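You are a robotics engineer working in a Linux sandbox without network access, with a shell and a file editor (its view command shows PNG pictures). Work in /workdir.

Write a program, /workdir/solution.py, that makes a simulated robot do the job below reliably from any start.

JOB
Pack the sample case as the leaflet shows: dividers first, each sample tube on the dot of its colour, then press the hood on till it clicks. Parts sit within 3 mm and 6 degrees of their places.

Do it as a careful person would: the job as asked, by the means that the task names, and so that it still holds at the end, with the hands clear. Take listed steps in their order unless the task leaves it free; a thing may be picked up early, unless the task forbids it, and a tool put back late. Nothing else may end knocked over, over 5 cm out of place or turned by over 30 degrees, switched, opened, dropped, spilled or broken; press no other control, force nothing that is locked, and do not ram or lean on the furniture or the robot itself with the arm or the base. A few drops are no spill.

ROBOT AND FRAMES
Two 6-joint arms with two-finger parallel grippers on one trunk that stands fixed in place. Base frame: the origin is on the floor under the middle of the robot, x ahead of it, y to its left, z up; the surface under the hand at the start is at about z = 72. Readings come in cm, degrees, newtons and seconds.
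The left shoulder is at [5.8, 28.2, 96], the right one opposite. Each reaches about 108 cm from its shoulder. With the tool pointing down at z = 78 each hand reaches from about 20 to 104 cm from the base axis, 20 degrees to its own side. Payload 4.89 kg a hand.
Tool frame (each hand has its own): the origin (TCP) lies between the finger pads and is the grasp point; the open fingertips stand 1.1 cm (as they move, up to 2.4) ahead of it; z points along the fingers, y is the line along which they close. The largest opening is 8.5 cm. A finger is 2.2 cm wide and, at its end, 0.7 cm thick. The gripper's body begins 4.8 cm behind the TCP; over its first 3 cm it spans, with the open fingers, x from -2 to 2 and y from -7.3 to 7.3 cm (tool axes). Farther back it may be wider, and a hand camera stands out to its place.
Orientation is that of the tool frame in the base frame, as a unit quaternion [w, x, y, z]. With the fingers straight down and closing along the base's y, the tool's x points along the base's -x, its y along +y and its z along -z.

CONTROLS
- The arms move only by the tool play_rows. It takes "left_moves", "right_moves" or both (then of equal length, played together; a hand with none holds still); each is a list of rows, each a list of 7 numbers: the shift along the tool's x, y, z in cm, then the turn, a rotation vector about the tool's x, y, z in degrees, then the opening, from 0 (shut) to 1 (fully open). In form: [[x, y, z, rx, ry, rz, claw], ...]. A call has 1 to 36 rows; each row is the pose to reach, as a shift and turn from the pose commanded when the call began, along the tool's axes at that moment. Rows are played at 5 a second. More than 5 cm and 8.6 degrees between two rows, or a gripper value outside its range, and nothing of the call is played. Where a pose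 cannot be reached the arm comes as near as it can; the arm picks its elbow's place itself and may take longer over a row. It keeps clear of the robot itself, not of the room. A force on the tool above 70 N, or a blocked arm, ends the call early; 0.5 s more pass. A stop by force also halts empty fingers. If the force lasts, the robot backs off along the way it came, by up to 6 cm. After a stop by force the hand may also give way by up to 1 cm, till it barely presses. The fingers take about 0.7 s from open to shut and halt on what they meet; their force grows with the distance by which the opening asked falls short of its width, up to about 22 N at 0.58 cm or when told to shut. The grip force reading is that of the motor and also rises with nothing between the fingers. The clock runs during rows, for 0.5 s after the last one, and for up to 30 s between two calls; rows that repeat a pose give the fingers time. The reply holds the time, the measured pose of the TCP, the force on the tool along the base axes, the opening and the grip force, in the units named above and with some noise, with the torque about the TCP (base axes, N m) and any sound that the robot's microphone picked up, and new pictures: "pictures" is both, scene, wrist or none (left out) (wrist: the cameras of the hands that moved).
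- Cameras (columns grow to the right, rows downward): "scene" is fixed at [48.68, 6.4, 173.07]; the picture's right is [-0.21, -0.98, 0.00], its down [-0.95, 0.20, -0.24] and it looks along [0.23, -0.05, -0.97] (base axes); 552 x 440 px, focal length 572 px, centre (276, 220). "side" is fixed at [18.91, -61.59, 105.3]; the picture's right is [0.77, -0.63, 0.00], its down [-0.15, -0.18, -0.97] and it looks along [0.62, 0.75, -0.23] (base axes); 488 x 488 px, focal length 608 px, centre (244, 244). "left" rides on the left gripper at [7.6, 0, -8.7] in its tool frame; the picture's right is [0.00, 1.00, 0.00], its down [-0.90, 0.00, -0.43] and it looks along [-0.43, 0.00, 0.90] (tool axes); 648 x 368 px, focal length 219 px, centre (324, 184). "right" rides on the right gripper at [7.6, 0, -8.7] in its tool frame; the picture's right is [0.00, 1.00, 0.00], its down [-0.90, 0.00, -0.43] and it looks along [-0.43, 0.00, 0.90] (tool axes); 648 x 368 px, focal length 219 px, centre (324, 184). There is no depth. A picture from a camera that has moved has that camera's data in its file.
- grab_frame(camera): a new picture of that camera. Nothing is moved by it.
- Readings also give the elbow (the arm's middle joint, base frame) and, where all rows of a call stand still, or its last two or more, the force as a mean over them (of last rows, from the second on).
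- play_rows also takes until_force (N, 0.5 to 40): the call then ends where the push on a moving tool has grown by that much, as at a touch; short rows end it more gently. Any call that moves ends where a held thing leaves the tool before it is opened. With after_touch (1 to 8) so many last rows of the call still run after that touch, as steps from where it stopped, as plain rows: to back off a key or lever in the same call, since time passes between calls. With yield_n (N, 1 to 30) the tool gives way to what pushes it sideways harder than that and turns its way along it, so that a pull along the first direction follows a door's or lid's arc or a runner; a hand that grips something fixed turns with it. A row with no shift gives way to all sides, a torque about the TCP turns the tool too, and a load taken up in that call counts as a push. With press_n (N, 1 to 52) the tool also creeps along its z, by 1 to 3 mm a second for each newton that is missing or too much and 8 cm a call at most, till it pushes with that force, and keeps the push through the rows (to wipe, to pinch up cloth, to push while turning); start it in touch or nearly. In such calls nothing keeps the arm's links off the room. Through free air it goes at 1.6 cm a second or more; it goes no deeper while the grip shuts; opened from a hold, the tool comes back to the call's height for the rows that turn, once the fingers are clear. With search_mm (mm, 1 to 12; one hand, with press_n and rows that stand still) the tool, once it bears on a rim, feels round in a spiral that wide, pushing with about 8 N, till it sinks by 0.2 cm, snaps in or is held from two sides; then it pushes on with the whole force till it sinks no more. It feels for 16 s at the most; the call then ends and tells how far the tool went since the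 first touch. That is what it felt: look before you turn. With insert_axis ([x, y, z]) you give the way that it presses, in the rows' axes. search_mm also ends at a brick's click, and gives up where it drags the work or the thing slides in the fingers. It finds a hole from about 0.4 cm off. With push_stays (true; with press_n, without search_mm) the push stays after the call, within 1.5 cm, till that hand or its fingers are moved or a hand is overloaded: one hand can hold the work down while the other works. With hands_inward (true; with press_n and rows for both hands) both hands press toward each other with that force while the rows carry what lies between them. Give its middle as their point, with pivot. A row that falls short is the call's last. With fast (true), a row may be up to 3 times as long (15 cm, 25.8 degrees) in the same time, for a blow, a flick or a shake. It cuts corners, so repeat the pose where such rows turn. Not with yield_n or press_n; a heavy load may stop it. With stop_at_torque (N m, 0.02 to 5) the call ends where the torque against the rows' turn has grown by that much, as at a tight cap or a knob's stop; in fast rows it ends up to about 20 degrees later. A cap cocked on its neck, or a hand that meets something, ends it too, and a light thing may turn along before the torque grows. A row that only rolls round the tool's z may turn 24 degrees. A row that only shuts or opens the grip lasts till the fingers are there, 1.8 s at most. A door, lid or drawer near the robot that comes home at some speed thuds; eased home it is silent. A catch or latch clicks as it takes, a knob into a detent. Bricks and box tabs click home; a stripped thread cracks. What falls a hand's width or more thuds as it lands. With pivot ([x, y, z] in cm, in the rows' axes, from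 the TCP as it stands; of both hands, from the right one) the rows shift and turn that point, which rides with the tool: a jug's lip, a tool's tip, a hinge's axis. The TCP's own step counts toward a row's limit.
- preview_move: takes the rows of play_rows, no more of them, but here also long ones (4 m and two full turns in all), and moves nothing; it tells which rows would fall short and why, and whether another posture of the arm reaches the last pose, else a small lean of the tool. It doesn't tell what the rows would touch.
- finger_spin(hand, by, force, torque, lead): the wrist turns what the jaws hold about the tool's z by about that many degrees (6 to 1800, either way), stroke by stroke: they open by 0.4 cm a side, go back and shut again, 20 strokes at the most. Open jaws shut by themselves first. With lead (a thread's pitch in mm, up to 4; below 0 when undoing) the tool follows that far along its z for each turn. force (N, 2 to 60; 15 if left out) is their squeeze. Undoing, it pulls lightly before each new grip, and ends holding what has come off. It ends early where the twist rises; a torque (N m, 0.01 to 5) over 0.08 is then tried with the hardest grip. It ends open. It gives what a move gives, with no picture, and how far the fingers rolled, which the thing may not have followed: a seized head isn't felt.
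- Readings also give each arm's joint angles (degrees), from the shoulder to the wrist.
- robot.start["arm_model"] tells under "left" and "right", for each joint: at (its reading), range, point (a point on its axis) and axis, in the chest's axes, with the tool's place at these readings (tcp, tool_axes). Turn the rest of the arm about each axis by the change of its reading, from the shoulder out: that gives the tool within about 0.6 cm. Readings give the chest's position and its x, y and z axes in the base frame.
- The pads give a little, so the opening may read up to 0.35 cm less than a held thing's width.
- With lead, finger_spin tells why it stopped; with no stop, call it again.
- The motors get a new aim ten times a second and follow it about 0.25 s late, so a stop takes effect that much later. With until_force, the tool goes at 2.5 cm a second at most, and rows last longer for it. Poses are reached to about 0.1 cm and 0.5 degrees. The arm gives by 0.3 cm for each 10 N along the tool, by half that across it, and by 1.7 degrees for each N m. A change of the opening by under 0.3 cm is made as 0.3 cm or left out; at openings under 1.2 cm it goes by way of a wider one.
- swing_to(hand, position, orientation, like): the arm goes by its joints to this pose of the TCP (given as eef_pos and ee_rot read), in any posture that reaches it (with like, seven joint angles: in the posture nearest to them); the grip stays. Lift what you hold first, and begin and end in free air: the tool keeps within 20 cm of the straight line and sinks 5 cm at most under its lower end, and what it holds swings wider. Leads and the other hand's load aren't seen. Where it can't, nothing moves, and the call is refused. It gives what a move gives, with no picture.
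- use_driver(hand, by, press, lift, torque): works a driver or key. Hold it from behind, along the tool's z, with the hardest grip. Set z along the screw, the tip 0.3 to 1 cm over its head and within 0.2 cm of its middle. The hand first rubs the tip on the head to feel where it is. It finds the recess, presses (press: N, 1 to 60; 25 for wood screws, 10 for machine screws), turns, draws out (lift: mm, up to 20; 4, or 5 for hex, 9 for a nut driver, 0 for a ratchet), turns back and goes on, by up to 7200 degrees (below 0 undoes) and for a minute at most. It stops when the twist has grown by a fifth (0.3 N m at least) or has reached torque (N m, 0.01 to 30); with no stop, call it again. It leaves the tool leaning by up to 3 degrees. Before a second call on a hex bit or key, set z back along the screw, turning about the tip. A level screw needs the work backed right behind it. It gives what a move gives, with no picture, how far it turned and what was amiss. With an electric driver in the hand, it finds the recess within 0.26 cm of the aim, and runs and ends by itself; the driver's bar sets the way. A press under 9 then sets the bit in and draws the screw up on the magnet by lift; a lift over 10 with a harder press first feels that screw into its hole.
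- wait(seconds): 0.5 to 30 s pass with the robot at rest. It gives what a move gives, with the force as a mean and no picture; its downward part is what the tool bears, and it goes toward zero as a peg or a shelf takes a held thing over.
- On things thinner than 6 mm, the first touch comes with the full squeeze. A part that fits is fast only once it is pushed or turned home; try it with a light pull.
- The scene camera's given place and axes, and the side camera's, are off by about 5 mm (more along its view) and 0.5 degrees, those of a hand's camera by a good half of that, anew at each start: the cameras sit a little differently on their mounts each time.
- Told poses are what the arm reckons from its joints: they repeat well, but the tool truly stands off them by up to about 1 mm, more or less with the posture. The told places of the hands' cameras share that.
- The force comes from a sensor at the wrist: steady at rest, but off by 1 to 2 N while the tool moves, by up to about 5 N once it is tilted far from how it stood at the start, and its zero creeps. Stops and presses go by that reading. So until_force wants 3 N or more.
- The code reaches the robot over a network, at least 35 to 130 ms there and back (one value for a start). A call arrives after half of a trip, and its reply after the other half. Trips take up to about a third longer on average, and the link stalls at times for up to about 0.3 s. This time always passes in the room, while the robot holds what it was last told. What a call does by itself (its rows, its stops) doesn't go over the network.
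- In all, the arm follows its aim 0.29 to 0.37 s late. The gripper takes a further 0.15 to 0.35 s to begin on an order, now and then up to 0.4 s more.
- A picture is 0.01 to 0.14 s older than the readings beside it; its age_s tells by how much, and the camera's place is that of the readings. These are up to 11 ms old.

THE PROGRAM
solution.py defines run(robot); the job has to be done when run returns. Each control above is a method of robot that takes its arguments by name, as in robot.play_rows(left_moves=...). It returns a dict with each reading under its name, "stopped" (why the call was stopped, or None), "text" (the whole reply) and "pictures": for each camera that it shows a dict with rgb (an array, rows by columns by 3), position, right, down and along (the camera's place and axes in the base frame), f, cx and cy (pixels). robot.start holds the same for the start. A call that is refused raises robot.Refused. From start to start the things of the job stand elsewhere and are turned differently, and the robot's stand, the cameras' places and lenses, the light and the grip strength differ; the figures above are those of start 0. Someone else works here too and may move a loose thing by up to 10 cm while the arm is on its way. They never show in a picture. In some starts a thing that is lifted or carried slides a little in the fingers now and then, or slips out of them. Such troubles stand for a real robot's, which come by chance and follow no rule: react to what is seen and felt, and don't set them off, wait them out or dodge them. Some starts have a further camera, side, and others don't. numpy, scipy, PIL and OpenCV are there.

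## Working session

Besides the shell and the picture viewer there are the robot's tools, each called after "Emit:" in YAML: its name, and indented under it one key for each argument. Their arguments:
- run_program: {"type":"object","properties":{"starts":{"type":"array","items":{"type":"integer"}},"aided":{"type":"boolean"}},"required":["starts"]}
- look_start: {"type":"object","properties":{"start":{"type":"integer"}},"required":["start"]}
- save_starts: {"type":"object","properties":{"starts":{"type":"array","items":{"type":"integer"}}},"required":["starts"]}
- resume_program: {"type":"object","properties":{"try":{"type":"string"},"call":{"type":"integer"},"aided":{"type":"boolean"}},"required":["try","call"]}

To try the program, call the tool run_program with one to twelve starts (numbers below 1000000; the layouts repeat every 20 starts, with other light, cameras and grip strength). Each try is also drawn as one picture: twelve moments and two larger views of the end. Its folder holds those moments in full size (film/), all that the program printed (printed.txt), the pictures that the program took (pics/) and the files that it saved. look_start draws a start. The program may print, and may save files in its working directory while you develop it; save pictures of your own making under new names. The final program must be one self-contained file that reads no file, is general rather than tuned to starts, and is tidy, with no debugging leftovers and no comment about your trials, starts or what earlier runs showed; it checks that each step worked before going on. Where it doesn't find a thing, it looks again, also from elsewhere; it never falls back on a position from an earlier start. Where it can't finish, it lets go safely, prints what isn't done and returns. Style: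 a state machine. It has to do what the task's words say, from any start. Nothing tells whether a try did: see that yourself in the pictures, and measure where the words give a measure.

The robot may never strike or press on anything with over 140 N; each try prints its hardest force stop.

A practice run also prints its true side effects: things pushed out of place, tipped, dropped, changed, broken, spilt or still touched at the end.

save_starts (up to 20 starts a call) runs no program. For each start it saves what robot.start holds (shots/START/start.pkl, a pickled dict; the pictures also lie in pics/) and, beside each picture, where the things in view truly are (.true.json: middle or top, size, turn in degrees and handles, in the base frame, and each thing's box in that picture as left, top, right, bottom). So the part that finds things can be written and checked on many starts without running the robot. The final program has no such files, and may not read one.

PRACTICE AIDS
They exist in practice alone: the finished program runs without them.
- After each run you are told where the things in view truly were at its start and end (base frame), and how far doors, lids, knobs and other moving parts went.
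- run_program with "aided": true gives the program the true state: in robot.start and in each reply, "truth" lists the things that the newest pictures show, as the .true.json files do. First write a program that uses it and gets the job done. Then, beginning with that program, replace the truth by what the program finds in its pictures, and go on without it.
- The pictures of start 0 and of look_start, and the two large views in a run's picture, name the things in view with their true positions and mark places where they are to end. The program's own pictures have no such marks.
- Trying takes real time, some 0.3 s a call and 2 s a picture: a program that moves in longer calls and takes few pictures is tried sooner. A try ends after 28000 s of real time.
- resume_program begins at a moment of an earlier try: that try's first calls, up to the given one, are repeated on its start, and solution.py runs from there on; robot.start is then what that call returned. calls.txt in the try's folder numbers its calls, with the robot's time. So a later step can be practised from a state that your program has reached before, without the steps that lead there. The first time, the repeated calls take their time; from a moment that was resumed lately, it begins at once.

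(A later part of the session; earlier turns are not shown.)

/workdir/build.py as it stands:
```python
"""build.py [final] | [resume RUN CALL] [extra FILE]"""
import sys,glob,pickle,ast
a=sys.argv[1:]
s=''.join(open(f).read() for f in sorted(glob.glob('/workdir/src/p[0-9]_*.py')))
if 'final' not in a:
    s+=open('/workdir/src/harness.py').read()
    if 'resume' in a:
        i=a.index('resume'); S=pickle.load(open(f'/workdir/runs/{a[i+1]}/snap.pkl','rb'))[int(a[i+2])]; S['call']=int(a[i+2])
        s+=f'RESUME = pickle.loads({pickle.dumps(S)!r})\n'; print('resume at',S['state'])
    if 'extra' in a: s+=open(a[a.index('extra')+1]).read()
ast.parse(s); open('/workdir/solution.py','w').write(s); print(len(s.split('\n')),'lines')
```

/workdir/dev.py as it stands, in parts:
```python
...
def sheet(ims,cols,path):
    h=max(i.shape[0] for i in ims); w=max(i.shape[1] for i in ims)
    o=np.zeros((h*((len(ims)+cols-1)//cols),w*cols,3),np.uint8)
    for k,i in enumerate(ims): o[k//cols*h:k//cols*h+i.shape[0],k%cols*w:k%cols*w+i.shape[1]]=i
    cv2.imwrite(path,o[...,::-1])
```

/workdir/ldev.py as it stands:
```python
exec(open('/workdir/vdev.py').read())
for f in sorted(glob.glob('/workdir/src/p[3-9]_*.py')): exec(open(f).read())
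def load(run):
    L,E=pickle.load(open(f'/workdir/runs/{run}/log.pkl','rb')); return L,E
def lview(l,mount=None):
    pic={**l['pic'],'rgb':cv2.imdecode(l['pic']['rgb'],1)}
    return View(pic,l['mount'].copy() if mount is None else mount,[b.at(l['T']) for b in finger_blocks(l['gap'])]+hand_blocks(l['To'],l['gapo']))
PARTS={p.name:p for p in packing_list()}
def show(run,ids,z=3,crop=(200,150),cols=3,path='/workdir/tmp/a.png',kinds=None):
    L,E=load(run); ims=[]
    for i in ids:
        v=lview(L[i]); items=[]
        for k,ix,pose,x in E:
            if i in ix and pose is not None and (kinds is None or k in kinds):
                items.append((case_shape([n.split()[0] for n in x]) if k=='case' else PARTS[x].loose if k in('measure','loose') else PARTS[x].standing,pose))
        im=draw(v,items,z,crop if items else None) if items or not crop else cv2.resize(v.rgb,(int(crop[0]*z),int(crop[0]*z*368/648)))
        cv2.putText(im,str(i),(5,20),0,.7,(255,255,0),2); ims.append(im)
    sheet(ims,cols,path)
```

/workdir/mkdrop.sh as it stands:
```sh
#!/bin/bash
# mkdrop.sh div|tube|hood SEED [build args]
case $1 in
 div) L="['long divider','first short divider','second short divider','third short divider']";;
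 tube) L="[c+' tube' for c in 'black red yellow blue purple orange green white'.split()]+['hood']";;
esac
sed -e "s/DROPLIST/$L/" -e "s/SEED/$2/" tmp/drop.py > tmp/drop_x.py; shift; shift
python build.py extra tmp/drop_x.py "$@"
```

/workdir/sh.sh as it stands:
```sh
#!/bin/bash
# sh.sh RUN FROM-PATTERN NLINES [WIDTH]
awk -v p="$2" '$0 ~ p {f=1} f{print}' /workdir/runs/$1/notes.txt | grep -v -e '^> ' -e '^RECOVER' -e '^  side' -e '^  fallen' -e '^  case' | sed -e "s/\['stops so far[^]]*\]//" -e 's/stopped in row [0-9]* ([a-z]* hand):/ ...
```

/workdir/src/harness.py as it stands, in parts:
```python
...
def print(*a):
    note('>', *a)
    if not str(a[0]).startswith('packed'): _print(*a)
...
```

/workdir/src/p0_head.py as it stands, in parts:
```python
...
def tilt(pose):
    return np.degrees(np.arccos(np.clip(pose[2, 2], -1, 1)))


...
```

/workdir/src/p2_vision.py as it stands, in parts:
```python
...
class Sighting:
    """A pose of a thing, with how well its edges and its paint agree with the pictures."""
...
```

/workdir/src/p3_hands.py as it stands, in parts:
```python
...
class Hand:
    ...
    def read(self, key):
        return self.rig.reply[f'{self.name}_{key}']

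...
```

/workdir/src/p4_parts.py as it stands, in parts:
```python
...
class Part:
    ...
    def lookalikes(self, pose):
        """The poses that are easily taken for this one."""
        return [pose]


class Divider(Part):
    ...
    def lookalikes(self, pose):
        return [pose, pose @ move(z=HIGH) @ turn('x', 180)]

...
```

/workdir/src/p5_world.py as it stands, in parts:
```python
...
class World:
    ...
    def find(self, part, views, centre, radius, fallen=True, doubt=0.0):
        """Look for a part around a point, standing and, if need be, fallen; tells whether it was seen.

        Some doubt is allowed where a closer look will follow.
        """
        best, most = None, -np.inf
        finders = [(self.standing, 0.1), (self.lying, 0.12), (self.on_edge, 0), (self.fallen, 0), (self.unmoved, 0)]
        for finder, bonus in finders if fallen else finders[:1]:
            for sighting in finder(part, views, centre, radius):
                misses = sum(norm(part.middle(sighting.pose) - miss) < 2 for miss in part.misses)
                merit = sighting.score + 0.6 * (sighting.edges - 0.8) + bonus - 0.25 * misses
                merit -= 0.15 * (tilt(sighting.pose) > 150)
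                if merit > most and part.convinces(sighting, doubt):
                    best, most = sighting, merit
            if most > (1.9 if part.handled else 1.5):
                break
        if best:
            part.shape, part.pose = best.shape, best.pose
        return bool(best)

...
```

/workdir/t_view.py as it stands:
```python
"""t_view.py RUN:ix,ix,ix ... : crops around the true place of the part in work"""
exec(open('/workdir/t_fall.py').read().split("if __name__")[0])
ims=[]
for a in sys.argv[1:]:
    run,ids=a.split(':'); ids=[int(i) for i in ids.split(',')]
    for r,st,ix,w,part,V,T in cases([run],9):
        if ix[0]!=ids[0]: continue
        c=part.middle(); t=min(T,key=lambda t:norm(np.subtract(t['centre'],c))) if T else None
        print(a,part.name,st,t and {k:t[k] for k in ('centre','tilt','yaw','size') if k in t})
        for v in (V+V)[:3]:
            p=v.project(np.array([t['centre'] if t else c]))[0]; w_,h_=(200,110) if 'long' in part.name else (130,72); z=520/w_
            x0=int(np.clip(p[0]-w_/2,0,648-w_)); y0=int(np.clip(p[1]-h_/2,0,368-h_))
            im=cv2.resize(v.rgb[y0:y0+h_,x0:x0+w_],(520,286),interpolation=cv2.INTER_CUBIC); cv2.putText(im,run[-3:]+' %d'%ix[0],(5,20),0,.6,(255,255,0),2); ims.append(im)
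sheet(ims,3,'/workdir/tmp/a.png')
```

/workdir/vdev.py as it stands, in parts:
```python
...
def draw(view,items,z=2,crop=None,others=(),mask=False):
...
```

```bash
cd /workdir && sed -i 's/(self.on_edge, 0), (self.fallen/(self.on_edge, -0.2), (self.fallen/' src/p5_world.py && PER=2 python t_fall2.py divider 021 023 018 017 136:31 136:34 116:58 124:23 124:26 125:40 126:26 126:41 132:81 112:23 114:65
```

```text
136:31 first short  seek [ 0.05 -0.05 -0.05] tilt 24/24 0.81+0.80 fallen | nearest 0.1/fallen/24/0.79+0.80 0.1/fallen/24/0.80+0.80 0.1/fallen/24/0.80+0.80
132:81 third short  locate [ 0.07 -0.64 -0.41] tilt 8/1 0.83+0.78 standing | nearest 0.6/on_edge/3/0.49+0.49 2.5/fallen/19/0.76+0.41 2.5/fallen/23/0.58+0.47
136:34 first short  locate [ 0.02 -0.06 -0.01] tilt 24/24 0.85+0.83 fallen | nearest 0.0/fallen/26/0.73+0.82 0.1/fallen/24/0.85+0.83 0.1/fallen/24/0.85+0.83
124:23 long divider seek [0.01 0.   0.08] tilt 0/0 0.99+0.65 on_edge | nearest 0.1/lying/0/0.88+0.23 0.1/lying/0/0.88+0.24 0.1/lying/0/0.88+0.24
125:40 first short  seek [-0.02  0.08  0.04] tilt 0/1 0.99+0.82 on_edge | nearest 0.1/lying/0/0.86+0.48 0.1/lying/0/0.87+0.46 0.1/lying/0/0.87+0.46
124:26 long divider locate [ 0.01 -0.    0.07] tilt 0/0 0.93+0.37 lying | nearest 0.1/lying/0/0.93+0.36 0.1/lying/0/0.93+0.36 0.1/lying/0/0.93+0.36
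126:26 long divider locate [-0.05  0.09 -0.07] tilt 0/0 0.94+0.48 lying | nearest 0.1/lying/0/0.94+0.46 0.1/lying/0/0.94+0.46 0.1/lying/0/0.94+0.46
114:65 third short  seek [-2.5   3.16  0.89] tilt 91/123 0.91+0.65 fallen | nearest 0.1/fallen/57/0.79+0.73 0.1/fallen/59/0.76+0.73 0.1/fallen/60/0.75+0.72
126:41 first short  locate [-0.03  0.06  0.08] tilt 90/90 0.91+0.49 lying | nearest 0.1/fallen/88/0.91+0.49 0.1/fallen/88/0.91+0.49 0.1/fallen/88/0.91+0.49
116:58 third short  seek [-0.02  0.34  0.05] tilt 0/15 0.94+0.89 on_edge | nearest 0.3/lying/0/0.76+0.32 0.3/lying/1/0.76+0.35 0.3/on_edge/0/0.94+0.89
112:23 long divider seek [-0.32 -0.14  0.85] tilt 139/12 0.75+0.45 fallen | nearest 0.8/fallen/36/0.68+0.52 0.9/fallen/40/0.67+0.45 0.9/fallen/41/0.69+0.41
7 of 11 {'fallen': 2, 'on_edge': 2, 'lying': 3} cpu/find 10.9
```

```bash
cd /workdir && ./mkdrop.sh div 7
```

```text
1892 lines
```

Emit:
run_program:
  starts: [128,129,140,141,142,143,144,145]
  aided: true

```text
start 128: the program ran to its end; ended at 512 s after 197 calls; force stops 0; side effects: none; picture: runs/024_start128/film.png
truly, at the start (base frame, cm): sample case middle [68.7, 11.0, 73.5], turned -91.0 degrees; long divider middle [63.0, -7.1, 73.7], turned 18.0 degrees; short divider middle [65.7, -15.6, 73.7], turned 18.0 degrees; short divider middle [64.8, -12.8, 73.7], turned 18.0 degrees; short divider middle [63.9, -9.9, 73.7], turned 18.0 degrees; sample tube middle [50.9, 25.7, 75.3], turned 149.0 degrees; sample tube middle [82.4, 25.7, 75.3], turned 77.0 degrees; sample tube middle [88.8, 37.1, 75.3], turned 159.0 degrees; sample tube middle [52.7, 18.6, 75.3], turned 143.0 degrees; sample tube middle [60.5, 30.6, 75.3], turned -144.0 degrees; sample tube middle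 [53.8, 7.7, 75.3], turned 59.0 degrees; sample tube middle [75.9, 27.8, 75.3], turned 2.0 degrees; sample tube middle [80.0, 17.2, 75.3], turned 101.0 degrees; case hood middle [81.9, 3.2, 76.1], turned 82.0 degrees; divider rack middle [64.3, -11.4, 72.6], turned 18.0 degrees; thumb nut middle [67.0, 40.7, 72.8], turned 0.0 degrees
truly, at the end (base frame, cm): sample case middle [68.7, 11.0, 73.5], turned -91.0 degrees; long divider middle [68.7, 11.0, 73.7], turned 89.0 degrees; short divider middle [68.8, 15.3, 73.7], turned -1.0 degrees; short divider middle [68.6, 6.9, 73.7], turned -1.0 degrees; short divider middle [68.7, 11.0, 73.7], turned -1.0 degrees; sample tube middle [50.9, 25.7, 75.3], turned 149.0 degrees; sample tube middle [82.4, 25.7, 75.3], turned 77.0 degrees; sample tube middle [88.8, 37.1, 75.3], turned 159.0 degrees; sample tube middle [52.7, 18.6, 75.3], turned 143.0 degrees; sample tube middle [60.5, 30.6, 75.3], turned -144.0 degrees; sample tube middle [53.8, 7.7, 75.3], turned 59.0 degrees; sample tube middle [75.9, 27.8, 75.3], turned 2.0 degrees; sample tube middle [80.0, 17.2, 75.3], turned 101.0 degrees; case hood middle [81.9, 3.2, 76.1], turned 82.0 degrees; divider rack middle [64.3, -11.3, 72.6], turned 17.0 degrees; magnifying glass middle [93.5, -22.8, 72.9], turned -70.0 degrees
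carry long divider: forced drop
carry first short divider: forced drop
pick first short divider: the fingers missed it
carry second short divider: it slipped out of the fingers
carry third short divider: forced drop
ALL DROPS RECOVERED
calls 197 pics 91 cpu 90 t 512

start 129: the program ran to its end; ended at 555 s after 209 calls; force stops 0; side effects: none; picture: runs/024_start129/film.png
truly, at the start (base frame, cm): sample case middle [72.6, 1.9, 73.5], turned -2.0 degrees; long divider middle [82.2, -14.0, 73.7], turned -3.0 degrees; short divider middle [81.7, -23.0, 73.7], turned -3.0 degrees; short divider middle [81.8, -20.0, 73.7], turned -3.0 degrees; short divider middle [82.0, -17.0, 73.7], turned -3.0 degrees; sample tube middle [99.2, 29.5, 75.3], turned 178.0 degrees; sample tube middle [61.4, 29.4, 75.3], turned -7.0 degrees; sample tube middle [72.3, -7.8, 75.3], turned 118.0 degrees; sample tube middle [76.4, 22.2, 75.3], turned -161.0 degrees; sample tube middle [86.3, 20.3, 75.3], turned -156.0 degrees; sample tube middle [73.9, 15.1, 75.3], turned -27.0 degrees; sample tube middle [56.9, 0.5, 75.3], turned -102.0 degrees; sample tube middle [54.2, 13.1, 75.3], turned -125.0 degrees; case hood middle [92.0, 1.0, 76.1], turned -85.0 degrees; divider rack middle [81.9, -18.5, 72.6], turned -3.0 degrees; thumb nut middle [77.0, 30.7, 72.8], turned 0.0 degrees
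truly, at the end (base frame, cm): sample case middle [72.5, 1.8, 73.5], turned -1.0 degrees; long divider middle [72.5, 1.9, 73.7], turned -1.0 degrees; short divider middle [68.3, 2.0, 73.7], turned -91.0 degrees; short divider middle [76.7, 1.8, 73.7], turned 89.0 degrees; short divider middle [72.5, 1.8, 73.7], turned -91.0 degrees; sample tube middle [99.2, 29.5, 75.3], turned 178.0 degrees; sample tube middle [61.4, 29.4, 75.3], turned -7.0 degrees; sample tube middle [72.3, -7.7, 75.3], turned 118.0 degrees; sample tube middle [76.4, 22.2, 75.3], turned -161.0 degrees; sample tube middle [86.3, 20.3, 75.3], turned -156.0 degrees; sample tube middle [73.9, 15.1, 75.3], turned -27.0 degrees; sample tube middle [56.9, 0.5, 75.3], turned -102.0 degrees; sample tube middle [54.2, 13.1, 75.3], turned -125.0 degrees; case hood middle [92.0, 1.0, 76.1], turned -85.0 degrees; thumb nut middle [77.0, 30.7, 72.8], turned 0.0 degrees; divider rack middle [81.9, -18.5, 72.6], turned -3.0 degrees
carry long divider: forced drop
carry first short divider: forced drop
carry second short divider: forced drop
carry third short divider: forced drop
ALL DROPS RECOVERED
calls 209 pics 88 cpu 133 t 555

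start 140: the program ran to its end; ended at 611 s after 225 calls; force stops 0; side effects: none; picture: runs/024_start140/film.png
truly, at the start (base frame, cm): sample case middle [67.8, -2.0, 73.5], turned -89.0 degrees; long divider middle [66.8, -15.1, 73.7], turned 5.0 degrees; short divider middle [67.6, -24.1, 73.7], turned 5.0 degrees; short divider middle [67.3, -21.1, 73.7], turned 5.0 degrees; short divider middle [67.0, -18.1, 73.7], turned 5.0 degrees; sample tube middle [87.1, 34.1, 75.3], turned 137.0 degrees; sample tube middle [76.9, 18.2, 75.3], turned 85.0 degrees; sample tube middle [62.1, 22.6, 75.3], turned -71.0 degrees; sample tube middle [54.6, 7.6, 75.3], turned -7.0 degrees; sample tube middle [84.8, 15.3, 75.3], turned -40.0 degrees; sample tube middle [58.0, -1.6, 75.3], turned 128.0 degrees; sample tube middle [75.0, 11.7, 75.3], turned -79.0 degrees; sample tube middle [53.3, 13.8, 75.3], turned -34.0 degrees; case hood middle [84.6, -1.9, 76.1], turned -86.0 degrees; thumb nut middle [67.0, 30.7, 72.8], turned 0.0 degrees; divider rack middle [67.2, -19.6, 72.6], turned 5.0 degrees
truly, at the end (base frame, cm): sample case middle [67.8, -2.0, 73.5], turned -89.0 degrees; long divider middle [67.7, -2.0, 73.7], turned -89.0 degrees; short divider middle [67.7, 2.2, 73.7], turned 0.0 degrees; short divider middle [67.8, -6.2, 73.7], turned 1.0 degrees; short divider middle [67.7, -1.9, 73.7], turned 1.0 degrees; sample tube middle [87.1, 34.1, 75.3], turned 137.0 degrees; sample tube middle [76.9, 18.2, 75.3], turned 85.0 degrees; sample tube middle [62.1, 22.6, 75.3], turned -71.0 degrees; sample tube middle [54.6, 7.6, 75.3], turned -7.0 degrees; sample tube middle [84.8, 15.3, 75.3], turned -40.0 degrees; sample tube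 middle [58.0, -1.6, 75.3], turned 128.0 degrees; sample tube middle [75.0, 11.7, 75.3], turned -79.0 degrees; sample tube middle [53.3, 13.8, 75.3], turned -34.0 degrees; case hood middle [84.6, -1.9, 76.1], turned -86.0 degrees; divider rack middle [67.2, -19.6, 72.6], turned 5.0 degrees; thumb nut middle [67.0, 30.7, 72.8], turned 0.0 degrees
carry long divider: forced drop
carry first short divider: forced drop
carry second short divider: forced drop
carry third short divider: forced drop
carry third short divider: it slipped out of the fingers
ALL DROPS RECOVERED
calls 225 pics 99 cpu 156 t 611

start 141: the program ran to its end; ended at 1220 s after 518 calls; force stops 0; side effects: none; picture: runs/024_start141/film.png
truly, at the start (base frame, cm): sample case middle [58.2, 1.4, 73.5], turned 15.0 degrees; long divider middle [63.4, -13.0, 73.7], turned 19.0 degrees; short divider middle [66.3, -21.5, 73.7], turned 19.0 degrees; short divider middle [65.3, -18.7, 73.7], turned 19.0 degrees; short divider middle [64.3, -15.8, 73.7], turned 19.0 degrees; sample tube middle [65.5, 18.9, 75.3], turned -79.0 degrees; sample tube middle [62.7, 25.5, 75.3], turned -119.0 degrees; sample tube middle [84.4, 20.7, 75.3], turned -1.0 degrees; sample tube middle [92.8, 29.9, 75.3], turned -97.0 degrees; sample tube middle [87.5, 35.8, 75.3], turned -24.0 degrees; sample tube middle [77.8, 19.9, 75.3], turned -159.0 degrees; sample tube middle [43.0, 19.9, 75.3], turned -52.0 degrees; sample tube middle [69.8, 28.6, 75.3], turned 1.0 degrees; case hood middle [83.1, 5.7, 76.1], turned -101.0 degrees; divider rack middle [64.8, -17.2, 72.6], turned 19.0 degrees; thumb nut middle [67.0, 35.7, 72.8], turned 0.0 degrees
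truly, at the end (base frame, cm): sample case middle [58.7, 3.4, 73.5], turned 11.0 degrees; long divider middle [58.7, 3.4, 73.7], turned 11.0 degrees; short divider middle [54.6, 2.6, 73.7], turned 101.0 degrees; short divider middle [65.2, -18.2, 73.7], turned 20.0 degrees; short divider middle [59.2, -10.5, 74.0], turned -81.0 degrees; sample tube middle [65.5, 18.9, 75.3], turned -79.0 degrees; sample tube middle [62.7, 25.5, 75.3], turned -119.0 degrees; sample tube middle [84.4, 20.7, 75.3], turned -1.0 degrees; sample tube middle [92.8, 29.9, 75.3], turned -97.0 degrees; sample tube middle [87.5, 35.8, 75.3], turned -24.0 degrees; sample tube middle [77.8, 19.9, 75.3], turned -159.0 degrees; sample tube middle [43.0, 19.9, 75.3], turned -52.0 degrees; sample tube middle [69.8, 28.6, 75.3], turned 1.0 degrees; case hood middle [83.1, 5.7, 76.1], turned -101.0 degrees; duster middle [65.2, -60.9, 73.7], its own corners [[69.1, -51.8, 72.1], [64.3, -59.4, 72.0], [69.0, -62.9, 74.8], [68.3, -58.0, 72.2]], 29% lying open; thumb nut middle [67.0, 35.7, 72.8], turned 0.0 degrees
carry long divider: forced drop
carry first short divider: forced drop
pick first short divider: the fingers met something
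  return _methods._mean(a, axis=axis, dtype=dtype,
  ret = um.true_divide(
pick first short divider: the fingers met something
pick first short divider: the fingers met something
carry second short divider: forced drop
insert second short divider: it does not go in
insert second short divider: it does not go in
insert second short divider: it does not go in
insert second short divider: it does not go in
insert second short divider: it does not go in
Not done: second short divider, third short divider, black tube, red tube, yellow tube, blue tube, purple tube, orange tube, green tube, white tube, hood
calls 518 pics 130 cpu 226 t 1220

start 142: the program ran to its end; ended at 560 s after 210 calls; force stops 0; side effects: none; picture: runs/024_start142/film.png
truly, at the start (base frame, cm): sample case middle [63.1, -0.6, 73.5], turned -94.0 degrees; long divider middle [55.7, -16.3, 73.7], turned 2.0 degrees; short divider middle [56.1, -25.2, 73.7], turned 2.0 degrees; short divider middle [56.0, -22.2, 73.7], turned 2.0 degrees; short divider middle [55.8, -19.2, 73.7], turned 2.0 degrees; sample tube middle [60.4, 14.7, 75.3], turned 135.0 degrees; sample tube middle [51.3, 6.3, 75.3], turned 79.0 degrees; sample tube middle [50.6, 30.6, 75.3], turned 34.0 degrees; sample tube middle [59.8, 21.6, 75.3], turned -103.0 degrees; sample tube middle [75.6, 8.3, 75.3], turned 86.0 degrees; sample tube middle [45.9, 20.1, 75.3], turned 180.0 degrees; sample tube middle [76.2, 16.0, 75.3], turned 23.0 degrees; sample tube middle [49.7, -2.8, 75.3], turned 101.0 degrees; case hood middle [77.4, -8.8, 76.1], turned -80.0 degrees; magnifying glass middle [88.5, -32.8, 72.9], turned -70.0 degrees; divider rack middle [55.9, -20.7, 72.6], turned 2.0 degrees
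truly, at the end (base frame, cm): sample case middle [63.2, -0.7, 73.5], turned -94.0 degrees; long divider middle [63.2, -0.7, 73.7], turned 86.0 degrees; short divider middle [63.5, 3.6, 73.7], turned -4.0 degrees; short divider middle [62.9, -4.9, 73.8], turned -4.0 degrees; short divider middle [63.2, -0.7, 73.7], turned -4.0 degrees; sample tube middle [60.4, 14.7, 75.3], turned 135.0 degrees; sample tube middle [51.3, 6.3, 75.3], turned 79.0 degrees; sample tube middle [50.6, 30.6, 75.3], turned 34.0 degrees; sample tube middle [59.8, 21.6, 75.3], turned -103.0 degrees; sample tube middle [75.6, 8.3, 75.3], turned 86.0 degrees; sample tube middle [45.9, 20.1, 75.3], turned 180.0 degrees; sample tube middle [76.2, 16.0, 75.3], turned 23.0 degrees; sample tube middle [49.7, -2.8, 75.3], turned 101.0 degrees; case hood middle [77.4, -8.8, 76.1], turned -80.0 degrees; divider rack middle [56.0, -21.4, 72.6], turned 2.0 degrees; magnifying glass middle [88.5, -32.8, 72.9], turned -70.0 degrees
carry long divider: forced drop
carry first short divider: forced drop
carry second short divider: forced drop
carry third short divider: forced drop
pick third short divider: the fingers missed it
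ALL DROPS RECOVERED
calls 210 pics 95 cpu 139 t 560

start 143: the program ran to its end; ended at 775 s after 329 calls; force stops 0; side effects: none; picture: runs/024_start143/film.png
truly, at the start (base frame, cm): sample case middle [68.3, -0.9, 73.5], turned -91.0 degrees; long divider middle [74.3, -13.7, 73.7], turned -7.0 degrees; short divider middle [73.3, -22.7, 73.7], turned -7.0 degrees; short divider middle [73.6, -19.7, 73.7], turned -7.0 degrees; short divider middle [74.0, -16.7, 73.7], turned -7.0 degrees; sample tube middle [77.3, 23.9, 75.3], turned 66.0 degrees; sample tube middle [79.7, 14.8, 75.3], turned -93.0 degrees; sample tube middle [49.0, 24.6, 75.3], turned -51.0 degrees; sample tube middle [56.6, 24.4, 75.3], turned 101.0 degrees; sample tube middle [87.3, 18.8, 75.3], turned -146.0 degrees; sample tube middle [86.9, 35.0, 75.3], turned -177.0 degrees; sample tube middle [56.8, 12.7, 75.3], turned 41.0 degrees; sample tube middle [57.6, 2.1, 75.3], turned -110.0 degrees; case hood middle [82.8, -0.4, 76.1], turned -89.0 degrees; thumb nut middle [67.0, 30.7, 72.8], turned 0.0 degrees; divider rack middle [73.8, -18.2, 72.6], turned -7.0 degrees
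truly, at the end (base frame, cm): sample case middle [67.3, -0.4, 73.5], turned -96.0 degrees; long divider middle [67.3, -0.3, 73.7], turned -96.0 degrees; short divider middle [74.1, -2.2, 75.1], turned -175.0 degrees; short divider middle [73.6, -19.7, 73.7], turned -7.0 degrees; short divider middle [74.0, -16.7, 73.7], turned -7.0 degrees; sample tube middle [77.3, 23.9, 75.3], turned 66.0 degrees; sample tube middle [79.7, 14.8, 75.3], turned -93.0 degrees; sample tube middle [49.0, 24.6, 75.3], turned -51.0 degrees; sample tube middle [56.6, 24.4, 75.3], turned 101.0 degrees; sample tube middle [87.3, 18.8, 75.3], turned -146.0 degrees; sample tube middle [86.9, 35.0, 75.3], turned -177.0 degrees; sample tube middle [56.8, 12.7, 75.3], turned 41.0 degrees; sample tube middle [57.6, 2.1, 75.3], turned -110.0 degrees; case hood middle [83.0, -0.4, 76.1], turned -89.0 degrees; duster middle [65.2, -65.9, 73.7], its own corners [[69.1, -56.8, 72.1], [64.3, -64.4, 72.0], [69.0, -67.9, 74.8], [68.3, -63.0, 72.2]], 29% lying open; thumb nut middle [67.0, 30.7, 72.8], turned 0.0 degrees
carry long divider: forced drop
carry first short divider: forced drop
pick first short divider: something is in the way
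insert first short divider: it does not go in
insert first short divider: it does not go in
insert first short divider: it does not go in
pick first short divider: something is in the way
Not done: first short divider, second short divider, third short divider, black tube, red tube, yellow tube, blue tube, purple tube, orange tube, green tube, white tube, hood
calls 329 pics 90 cpu 160 t 775

start 144: the program ran to its end; ended at 436 s after 79 calls; force stops 0; side effects: none; picture: runs/024_start144/film.png
truly, at the start (base frame, cm): sample case middle [71.8, 11.8, 73.5], turned 91.0 degrees; long divider middle [71.6, -3.0, 73.7], turned 8.0 degrees; short divider middle [72.9, -11.9, 73.7], turned 8.0 degrees; short divider middle [72.5, -9.0, 73.7], turned 8.0 degrees; short divider middle [72.0, -6.0, 73.7], turned 8.0 degrees; sample tube middle [50.7, 27.1, 75.3], turned 85.0 degrees; sample tube middle [60.4, 33.3, 75.3], turned -53.0 degrees; sample tube middle [77.7, 27.9, 75.3], turned 150.0 degrees; sample tube middle [68.3, 34.0, 75.3], turned 155.0 degrees; sample tube middle [92.9, 38.8, 75.3], turned 14.0 degrees; sample tube middle [68.8, 28.2, 75.3], turned -180.0 degrees; sample tube middle [76.3, 34.4, 75.3], turned 156.0 degrees; sample tube middle [88.3, 22.8, 75.3], turned -143.0 degrees; case hood middle [86.5, 9.7, 76.1], turned -90.0 degrees; divider rack middle [72.3, -7.5, 72.6], turned 8.0 degrees; thumb nut middle [72.0, 40.7, 72.8], turned 0.0 degrees
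truly, at the end (base frame, cm): sample case middle [71.8, 11.8, 73.5], turned 91.0 degrees; long divider middle [71.4, -1.3, 72.8], turned 8.0 degrees; short divider middle [72.9, -11.9, 73.7], turned 8.0 degrees; short divider middle [72.5, -9.0, 73.7], turned 8.0 degrees; short divider middle [72.0, -6.0, 73.7], turned 8.0 degrees; sample tube middle [50.7, 27.1, 75.3], turned 85.0 degrees; sample tube middle [60.4, 33.3, 75.3], turned -53.0 degrees; sample tube middle [77.7, 27.9, 75.3], turned 150.0 degrees; sample tube middle [68.3, 34.0, 75.3], turned 155.0 degrees; sample tube middle [92.9, 38.8, 75.3], turned 14.0 degrees; sample tube middle [68.8, 28.2, 75.3], turned -180.0 degrees; sample tube middle [76.3, 34.4, 75.3], turned 156.0 degrees; sample tube middle [88.3, 22.8, 75.3], turned -143.0 degrees; case hood middle [86.5, 9.7, 76.1], turned -90.0 degrees; duster middle [70.2, -55.9, 73.7], its own corners [[74.1, -46.8, 72.1], [69.3, -54.4, 72.0], [74.0, -57.9, 74.8], [73.3, -53.0, 72.2]], 29% lying open; thumb nut middle [72.0, 40.7, 72.8], turned 0.0 degrees
carry long divider: forced drop
pick long divider: no hand can get at it
pick long divider: no hand can get at it
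locate long divider: it is not where it was
pick long divider: no hand can get at it
pick long divider: no hand can get at it
Not done: long divider, first short divider, second short divider, third short divider, black tube, red tube, yellow tube, blue tube, purple tube, orange tube, green tube, white tube, hood
calls 79 pics 62 cpu 298 t 436

start 145: the program ran to its end; ended at 815 s after 316 calls; force stops 0; side effects: none; picture: runs/024_start145/film.png
truly, at the start (base frame, cm): sample case middle [68.3, 13.2, 73.5], turned -97.0 degrees; long divider middle [70.3, -5.9, 73.7], turned 11.0 degrees; short divider middle [72.0, -14.8, 73.7], turned 11.0 degrees; short divider middle [71.4, -11.8, 73.7], turned 11.0 degrees; short divider middle [70.9, -8.9, 73.7], turned 11.0 degrees; sample tube middle [58.3, 13.5, 75.3], turned -71.0 degrees; sample tube middle [74.3, 33.7, 75.3], turned -36.0 degrees; sample tube middle [63.0, 29.2, 75.3], turned -143.0 degrees; sample tube middle [57.8, 1.0, 75.3], turned -2.0 degrees; sample tube middle [84.5, 26.7, 75.3], turned -41.0 degrees; sample tube middle [62.5, 35.8, 75.3], turned 176.0 degrees; sample tube middle [83.0, 33.5, 75.3], turned 121.0 degrees; sample tube middle [49.8, 23.2, 75.3], turned 38.0 degrees; case hood middle [81.5, 9.7, 76.1], turned -90.0 degrees; thumb nut middle [67.0, 40.7, 72.8], turned 0.0 degrees; divider rack middle [71.1, -10.4, 72.6], turned 11.0 degrees
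truly, at the end (base frame, cm): sample case middle [68.2, 16.9, 73.5], turned -97.0 degrees; long divider middle [68.3, 16.8, 75.0], turned -96.0 degrees; short divider middle [68.7, 21.0, 74.6], turned -7.0 degrees; short divider middle [71.4, -11.7, 73.7], turned 11.0 degrees; short divider middle [69.0, 17.0, 76.3], turned -5.0 degrees; sample tube middle [58.3, 13.5, 75.3], turned -71.0 degrees; sample tube middle [74.3, 33.7, 75.3], turned -36.0 degrees; sample tube middle [63.0, 29.2, 75.3], turned -143.0 degrees; sample tube middle [57.8, 1.0, 75.3], turned -2.0 degrees; sample tube middle [84.5, 26.7, 75.3], turned -41.0 degrees; sample tube middle [62.5, 35.8, 75.3], turned 176.0 degrees; sample tube middle [83.0, 33.5, 75.3], turned 121.0 degrees; sample tube middle [49.8, 23.2, 75.3], turned 38.0 degrees; case hood middle [81.5, 9.8, 76.1], turned -90.0 degrees; duster middle [65.2, -55.9, 73.7], its own corners [[69.1, -46.8, 72.1], [64.3, -54.4, 72.0], [69.0, -57.9, 74.8], [68.3, -53.0, 72.2]], 29% lying open; thumb nut middle [67.0, 40.7, 72.8], turned 0.0 degrees
carry long divider: forced drop
carry long divider: it slipped out of the fingers
carry first short divider: forced drop
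carry second short divider: forced drop
locate second short divider: it is not where it was
insert second short divider: something is in the way
insert second short divider: it does not go in
insert second short divider: it does not go in
pick second short divider: it is no longer there
Not done: second short divider, third short divider, black tube, red tube, yellow tube, blue tube, purple tube, orange tube, green tube, white tube, hood
calls 316 pics 105 cpu 200 t 815
```

```bash
cd /workdir && python dsum.py 024 && ./sh.sh 024_start144 'FORCED DROP' 40
```

```text
128 long #27 (0.3/0) w0.3/s0/c1 OK
128 first short #62 (0.2/16) w0.3/s1/c0 !fingers missed it (0.4/0) w0.3/s12/c1 OK
128 third short #151 (89.7/90) w2.5/s0/c22 OK
129 long #27 (0.2/0) w0.3/s0/c0 OK
129 first short #63 (89.4/90) w2.5/s0/c28 OK
129 second short #119 (90.4/90) w2.5/s0/c26 OK
129 third short #175 (0.2/0) w0.3/s0/c1 OK
140 long #27 (91.9/91) w2.5/s14/c22 OK
140 first short #79 (90.2/90) w8.0/s0/c28 OK
140 second short #130 (87.9/90) w2.5/s2/c21 OK
140 third short #179 (0.2/1) w0.3/s0/c0 !slipped out of fingers (0.1/0) w0.3/s0/c0 OK
141 long #27 (0.2/0) w0.3/s0/c0 OK
141 first short #63 (88.9/91) w2.5/s10/c22 !fingers met something (90.3/91) w2.5/s11/c26 !fingers met something (90.8/92) w2.5/s10/c28 !fingers met something (90.2/92) w2.5/s35/c29 OK
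141 second short #156 (11.9/168) w0.3/s2/c1 !does not go in !does not go in !does not go in w0.3/s5/c1 !does not go in !does not go in FAIL
142 long #27 (100.0/101) w2.5/s12/c22 OK
142 first short #77 (0.1/0) w0.3/s0/c0 OK
142 second short #113 (0.6/11) w0.3/s1/c0 OK
142 third short #150 (89.1/90) w2.5/s0/c22 !fingers missed it (89.4/90) w2.5/s1/c22 OK
143 long #27 (90.0/90) w2.5/s2/c21 OK
143 first short #78 (0.4/0 OFF 5.2) w0.3/s5/c25 !something is in way (141.1/39) w0.3/s5/c27 !does not go in !does not go in !does not go in w0.3/s5/c23 !something is in way FAIL
144 long #26 (124.1/125) noplan !no hand can get at it (123.7/125) noplan !no hand can get at it (58.1/125 OFF 26.6) !is not where was (55.1/125 OFF 2.8) noplan !no hand can get at it (125.4/125) noplan !no hand can get at it FAIL
145 long #27 (91.0/90) w2.5/s0/c23 !slipped out of fingers (33.4/12 OFF 0.6) w0.3/s1/c2 OK
145 first short #96 (90.8/90) w8.0/s5/c26 OK
145 second short #146 (0.3/0 OFF 5.0) !is not where was (19.7/18 OFF 0.4) w0.3/s15/c1 !something is in way !does not go in !does not go in w0.3/s1/c0 !is no longer there FAIL
FORCED DROP long u 0.22 [71.66 -3.07 81.95]
SEEK long left #34 t=94
  find long [23, 24, 25] .18+.20 .80+.97 .61+.53 .31+.78 .33+.77 .30+.58 .31+.59 err[ 0.01 -0.04 -0.  ] tilt 124.1/125 LOOSE
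LOCATE long left #38 t=106
  plan None
  find long [26, 27, 28] .21+.19 .99+.86 .56+.53 .35+.73 .35+.73 .33+.76 .38+.72 err[ 0.01 -0.02  0.  ] tilt 125.2/125 LOOSE
PICK long right #41 t=129
  plan None
TROUBLE no hand can get at it
SEEK long right #41 t=129
  find long [29, 30, 31] .20+.22 .76+.94 .68+.56 .36+.75 .36+.76 .36+.75 .31+.75 err[ 0.01 -0.04  0.  ] tilt 123.7/125 LOOSE
LOCATE long right #44 t=150
  plan None
  find long [32, 33, 34] .24+.25 .99+.85 .52+.53 .38+.73 .38+.73 .36+.73 .31+.73 err[ 0.   -0.03  0.04] tilt 125.4/125 LOOSE
PICK long right #47 t=174
  plan None
TROUBLE no hand can get at it
SEEK long right #47 t=174
  find long [35, 36, 37, 38, 39, 40] .22+.17 .77+.86 .53+.38 .55+.43 .55+.43 .41+.59 .40+.59 err[26.65 17.29  1.07] tilt 58.1/125 LOOSE
LOCATE long right #54 t=213
  plan ('left', 'cost 29.0 slant 32 width 2.5', False)
  find long [41, 42, 43] False .00+.00 .00+.00 .50+.11 .45+.10 .51+.11 .30+.11 .37+.11 
TROUBLE it is not where it was
SEEK long left #57 t=250
  find long [44, 45, 46] False .00+.00 .70+.54 .37+-.02 .38+.73 .38+.73 .39+.62 .39+.63 
  find long [47, 48, 49, 50, 51, 52] .19+.13 .85+.85 .41+.29 .52+.72 .53+.73 .36+.62 .36+.62 err[2.81 0.31 0.15] tilt 55.1/125 LOOSE
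LOCATE long left #68 t=317
  plan None
  find long [53, 54, 55] .28+.19 .73+.78 .57+.51 .29+.76 .24+.74 .29+.67 .30+.65 err[-0.   -0.02 -0.02] tilt 125.2/125 LOOSE
PICK long right #72 t=358
  plan None
TROUBLE no hand can get at it
SEEK long right #72 t=358
  find long [56, 57, 58] .22+.23 .77+.95 .67+.53 .33+.75 .32+.75 .35+.77 .35+.76 err[ 0.02 -0.03  0.04] tilt 125.4/125 LOOSE
LOCATE long right #75 t=387
  plan None
  find long [59, 60, 61] .19+.22 .99+.86 .52+.53 .27+.73 .38+.73 .36+.73 .38+.73 err[ 0.01 -0.04  0.02] tilt 125.4/125 LOOSE
PICK long right #78 t=414
  plan None
TROUBLE no hand can get at it
```

```bash
cd /workdir && ./sh.sh 024_start143 'FORCED DROP first' 48
```

```text
FORCED DROP first short u 0.88 [71.67 -3.35 84.89]
SEEK first short right #87 t=243
  find first short [42, 43, 44] .25+.20 .98+.84 .37+.00 .20+.05 .46+.29 .46+.28 .41+.26 err[-3.07  2.63  5.21] tilt 0.4/0
LOCATE first short right #91 t=254
  plan ('right', 'cost 0.6 slant 0 width 0.3', True)
  find first short [45, 46, 47] .28+.34 .00+.00 .17+.04 .15+.04 .22+.04 .17+.04 .19+.02 err[ 0.01 -0.03  0.03] tilt 140.9/39 LOOSE
  plan ('right', 'cost 24.5 slant 5 width 0.3', False)
  find first short [48, 49, 50] .17+.19 1.00+.62 .27+.00 .21+-.03 .43+.36 .42+.36 .35+.37 err[ 0.   -0.02 -0.05] tilt 140.9/39 LOOSE
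PICK first short right #99 t=298
  plan ('right', 'cost 24.6 slant 5 width 0.3', False)
   #101 r [78.15 -1.76 80.7 ] F [-0.6, -0.1, 1.4] gap 1.84  force was asked; the commande []
TROUBLE something is in the way
SEEK first short right #102 t=322
  find first short [51, 52, 53] .26+.33 1.00+.70 .51+.00 .18+-.03 .42+.43 .42+.43 .41+.43 err[ 0.01 -0.01 -0.01] tilt 141.1/39 LOOSE
LOCATE first short right #105 t=328
  plan ('right', 'cost 27.1 slant 4 width 0.3', False)
  find first short [54, 55, 56] .14+.22 1.00+.62 .40+.00 .21+-.04 .37+.41 .38+.41 .34+.38 err[ 0.02 -0.01 -0.09] tilt 140.9/39 LOOSE
PICK first short right #108 t=354
  plan ('right', 'cost 27.1 slant 5 width 0.3', False)
  refine first short [57] 1.00+.51 err[ 0.02 -0.01 -0.09] tilt 140.9/39
HAND_OVER first short right #113 t=381
  hold [58, 59] 0.98+0.31 1.00+0.32 slid [-0.03  0.04  0.22 -1.1   3.35 -1.08] err[ 0.02  0.16 -0.02] tilt 82.0/95
  hold [60, 61] 0.92+0.15 0.79+0.30 slid [ 0.02  0.01 -0.02 -0.16 -0.01 -0.03] err[ 0.03  0.22 -0.02] tilt 82.0/95
CARRY first short left #125 t=402
INSERT first short left #129 t=411
  hold [63, 64] 0.85+0.66 0.87+0.66 slid [-0.04  0.05 -0.18  0.14 -2.02  0.62] err[-0.01  0.12 -0.05] tilt 2.1/177
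   #135 l [71.1   3.32 78.7 ] F [0.5, -0.7, -1.3] gap 0.28  force was asked; the commanded []
  height 2.52
   #138 l [71.08  3.36 77.41] F [0.8, -1.1, -0.8] gap 0.28  force was asked; the commanded []
  height 1.23
   #140 l [71.27  3.42 77.43] F [0.6, -1.0, -1.9] gap 0.28  force was asked; the commanded []
  height 1.25
   #142 l [70.94  3.32 77.4 ] F [1.2, -0.2, -1.3] gap 0.28  force was asked; the commanded []
  height 1.22
   #144 l [71.28  3.18 77.38] F [0.9, -0.3, -0.7] gap 0.28  force was asked; the commanded []
  height 1.2
   #146 l [70.95  3.46 77.42] F [0.8, -1.2, -0.8] gap 0.28  force was asked; the commanded []
  height 1.24
   #148 l [70.92  3.37 77.41] F [1.0, -1.0, -0.8] gap 0.28  force was asked; the commanded []
  height 1.23
  hold [65, 66] 0.84+0.66 0.80+0.66 slid [-0.01 -0.02 -0.02  0.12  0.39 -0.26] err[-0.01  0.13 -0.06] tilt 0.5/179
   #155 l [71.03  3.45 77.41] F [0.6, -0.8, -0.8] gap 0.28  force was asked; the commanded []
  height 1.19
   #157 l [71.03  3.42 77.41] F [0.7, -0.9, -0.6] gap 0.28  force was asked; the commanded []
  height 1.19
   #159 l [71.13  3.54 77.4 ] F [0.5, -0.8, -1.1] gap 0.28  force was asked; the commanded []
  height 1.18
   #161 l [70.89  3.34 77.42] F [0.8, 0.4, -1.1] gap 0.28  force was asked; the commanded []
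```

```bash
cd /workdir && ./sh.sh 024_start141 'FORCED DROP second' 14; ./sh.sh 024_start145 'FORCED DROP second' 24; python t_view.py 024_start143:48 024_start143:54 024_start144:26 2>&1 | tail -3
```

```text
FORCED DROP second short u 0.87 [59.92 -1.65 84.92]
SEEK second short right #165 t=540
  find second short [78, 79, 80] .31+.17 .97+.94 .51+.06 .34+-.02 .39+.00 .67+.50 .70+.49 err[ 0.05  0.02 -0.07] tilt 11.9/168 LOOSE
LOCATE second short right #168 t=546
  plan ('left', 'cost 1.1 slant 3 width 0.3', True)
  find second short [81, 82, 83] .43+-.10 1.00+.97 .33+.10 .31+.01 .49+.01 .48+.35 .46+.34 err[0.07 0.01 0.07] tilt 12.1/168 LOOSE
PICK second short left #172 t=575
  plan ('left', 'cost 0.9 slant 2 width 0.3', True)
  refine second short [84] 1.00+.66 err[0.07 0.01 0.07] tilt 12.1/168
CARRY second short left #177 t=599
INSERT second short left #179 t=603
  hold [86, 87] 0.89+0.41 0.89+0.41 slid [ 0.01 -0.02 -0.01 -0.1   0.75  0.41] err[-0.    0.01 -0.03] tilt 0.8/180
   #186 l [58.77 -0.78 77.33] F [-0.2, 0.2, 1.4] gap 0.28  force was asked; the commanded []
  height 1.26
FORCED DROP second short u 0.99 [70.75 16.5  84.93]
SEEK second short left #155 t=438
  find second short [69, 70, 71] .32+.58 .97+.83 .63+-.01 .03+.00 .45+-.01 .93+.28 .93+.27 err[ 3.94 -5.05 -0.28] tilt 0.3/0 LOOSE
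LOCATE second short left #158 t=444
  plan ('left', 'cost 13.1 slant 12 width 0.3', True)
  find second short [72, 73, 74] False .38+.61 .99+.86 .71+.00 .04+.00 .40+.00 .08+.44 .08+.43 
TROUBLE it is not where it was
SEEK second short left #161 t=468
  find second short [75, 76, 77] .54+.75 .93+.92 .60+-.01 .48+.01 .43+-.01 .17+.43 .15+.42 err[-0.12  0.05  0.41] tilt 19.7/18 LOOSE
LOCATE second short left #164 t=492
  plan ('left', 'cost 0.6 slant 11 width 0.3', True)
  find second short [78, 79, 80] .28+.54 .92+.77 .79+-.02 .02+-.02 .41+-.02 .83+.18 .83+.17 err[-0.26  0.03  0.44] tilt 24.4/18 LOOSE
PICK second short left #167 t=514
  plan ('left', 'cost 1.2 slant 15 width 0.3', True)
  refine second short [81] .97+.56 err[-0.26  0.03  0.44] tilt 24.4/18
CARRY second short left #172 t=539
INSERT second short left #174 t=543
   #176 l [71.18 16.68 79.69] F [0.0, 0.8, 0.5] gap 0.29  force was asked; the commande []
TROUBLE something is in the way
CARRY second short left #180 t=562
INSERT second short left #182 t=568
  hold [86, 87] 0.85+0.63 0.84+0.61 slid [ 0.07  0.04 -0.4  -0.09  0.43 -0.2 ] err[-0.05  0.09  0.07] tilt 0.2/1
   #188 l [71.07 16.61 79.11] F [-0.1, 0.4, -0.1] gap 0.29  force was asked; the commanded []
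  height 2.54
024_start143:48 first short divider locate {'centre': [74.2, -1.6, 75.5], 'tilt': 39, 'yaw': 2.0, 'size': [8.0, 0.3, 2.5]}
024_start143:54 first short divider locate {'centre': [74.2, -1.6, 75.5], 'tilt': 39, 'yaw': 2.0, 'size': [8.0, 0.3, 2.5]}
024_start144:26 long divider locate {'centre': [71.4, -1.3, 72.8], 'tilt': 125, 'yaw': 8.0, 'size': [16.4, 0.3, 2.5]}
```

View /workdir/tmp/a.png

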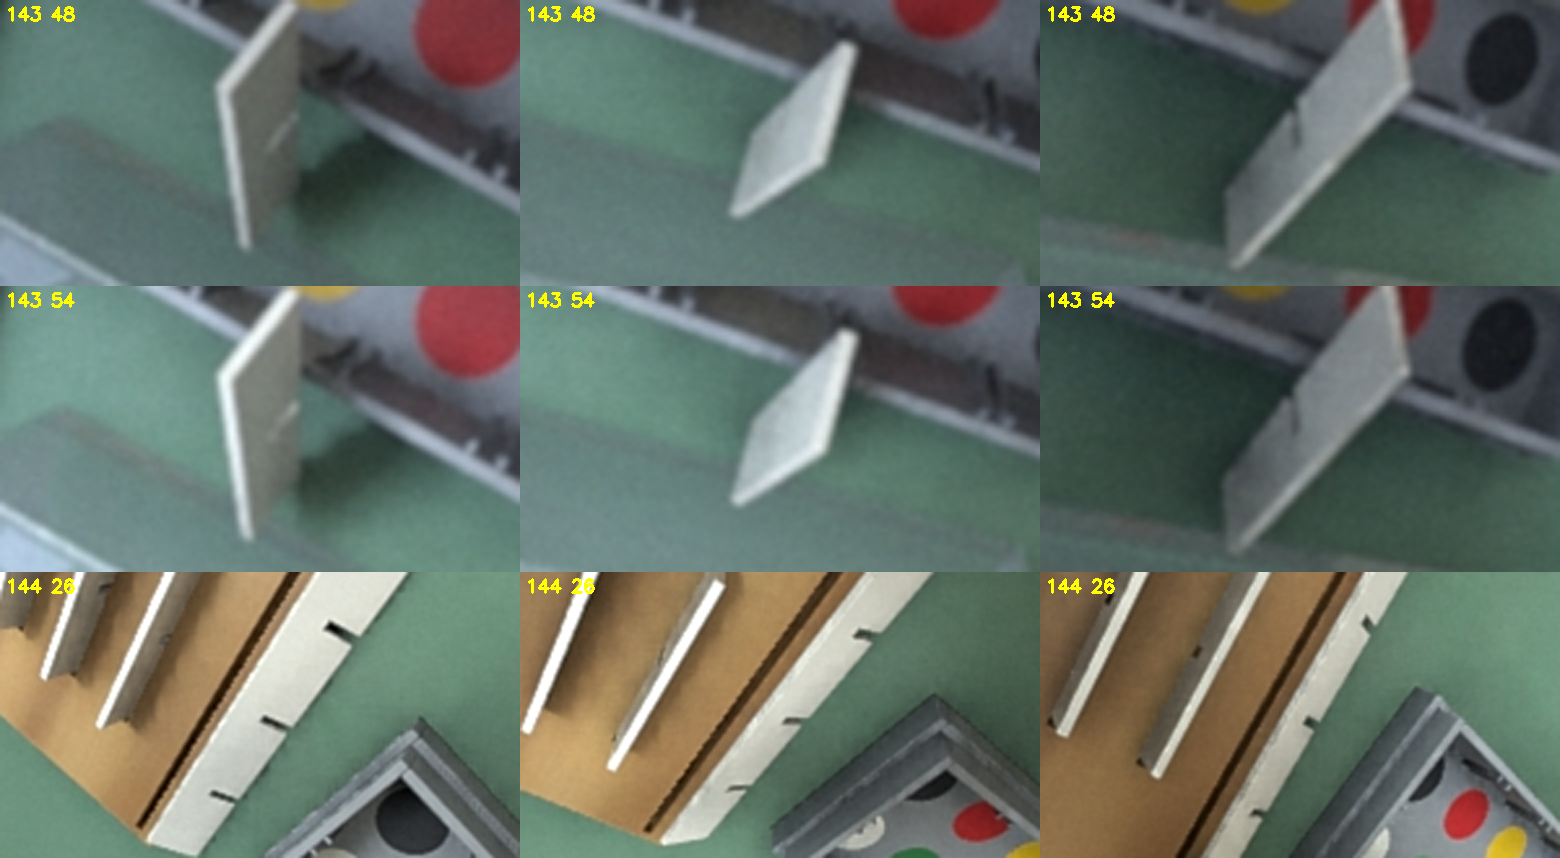

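```bash
cd /workdir && cat > tmp/x.py <<'EOF'
exec(open('/workdir/t_fall.py').read().split("if __name__")[0])
ims=[]
for run,i0 in (('024_start143',48),('024_start141',81)):
  L,E=load(run)
  k,ix,pose,x=[e for e in E if e[1][0]==i0 and e[0]=='loose'][0]
  part=PARTS[x]; V=[lview(L[i]) for i in ix]
  for p in part.lookalikes(pose):
    s=Sighting(part.loose,p,V,part.tumble); print(run,round(tilt(p)),'%.2f+%.2f'%(s.edges,s.paint))
    for v in V: ims.append(draw(v,[(part.loose,s.pose)],5,(104,60)))
sheet(ims,3,'/workdir/tmp/a.png')
EOF
python tmp/x.py
```

```text
024_start143 141 0.88+0.75
024_start143 39 0.87+0.75
024_start141 12 0.89+0.41
024_start141 168 0.89+0.41
```

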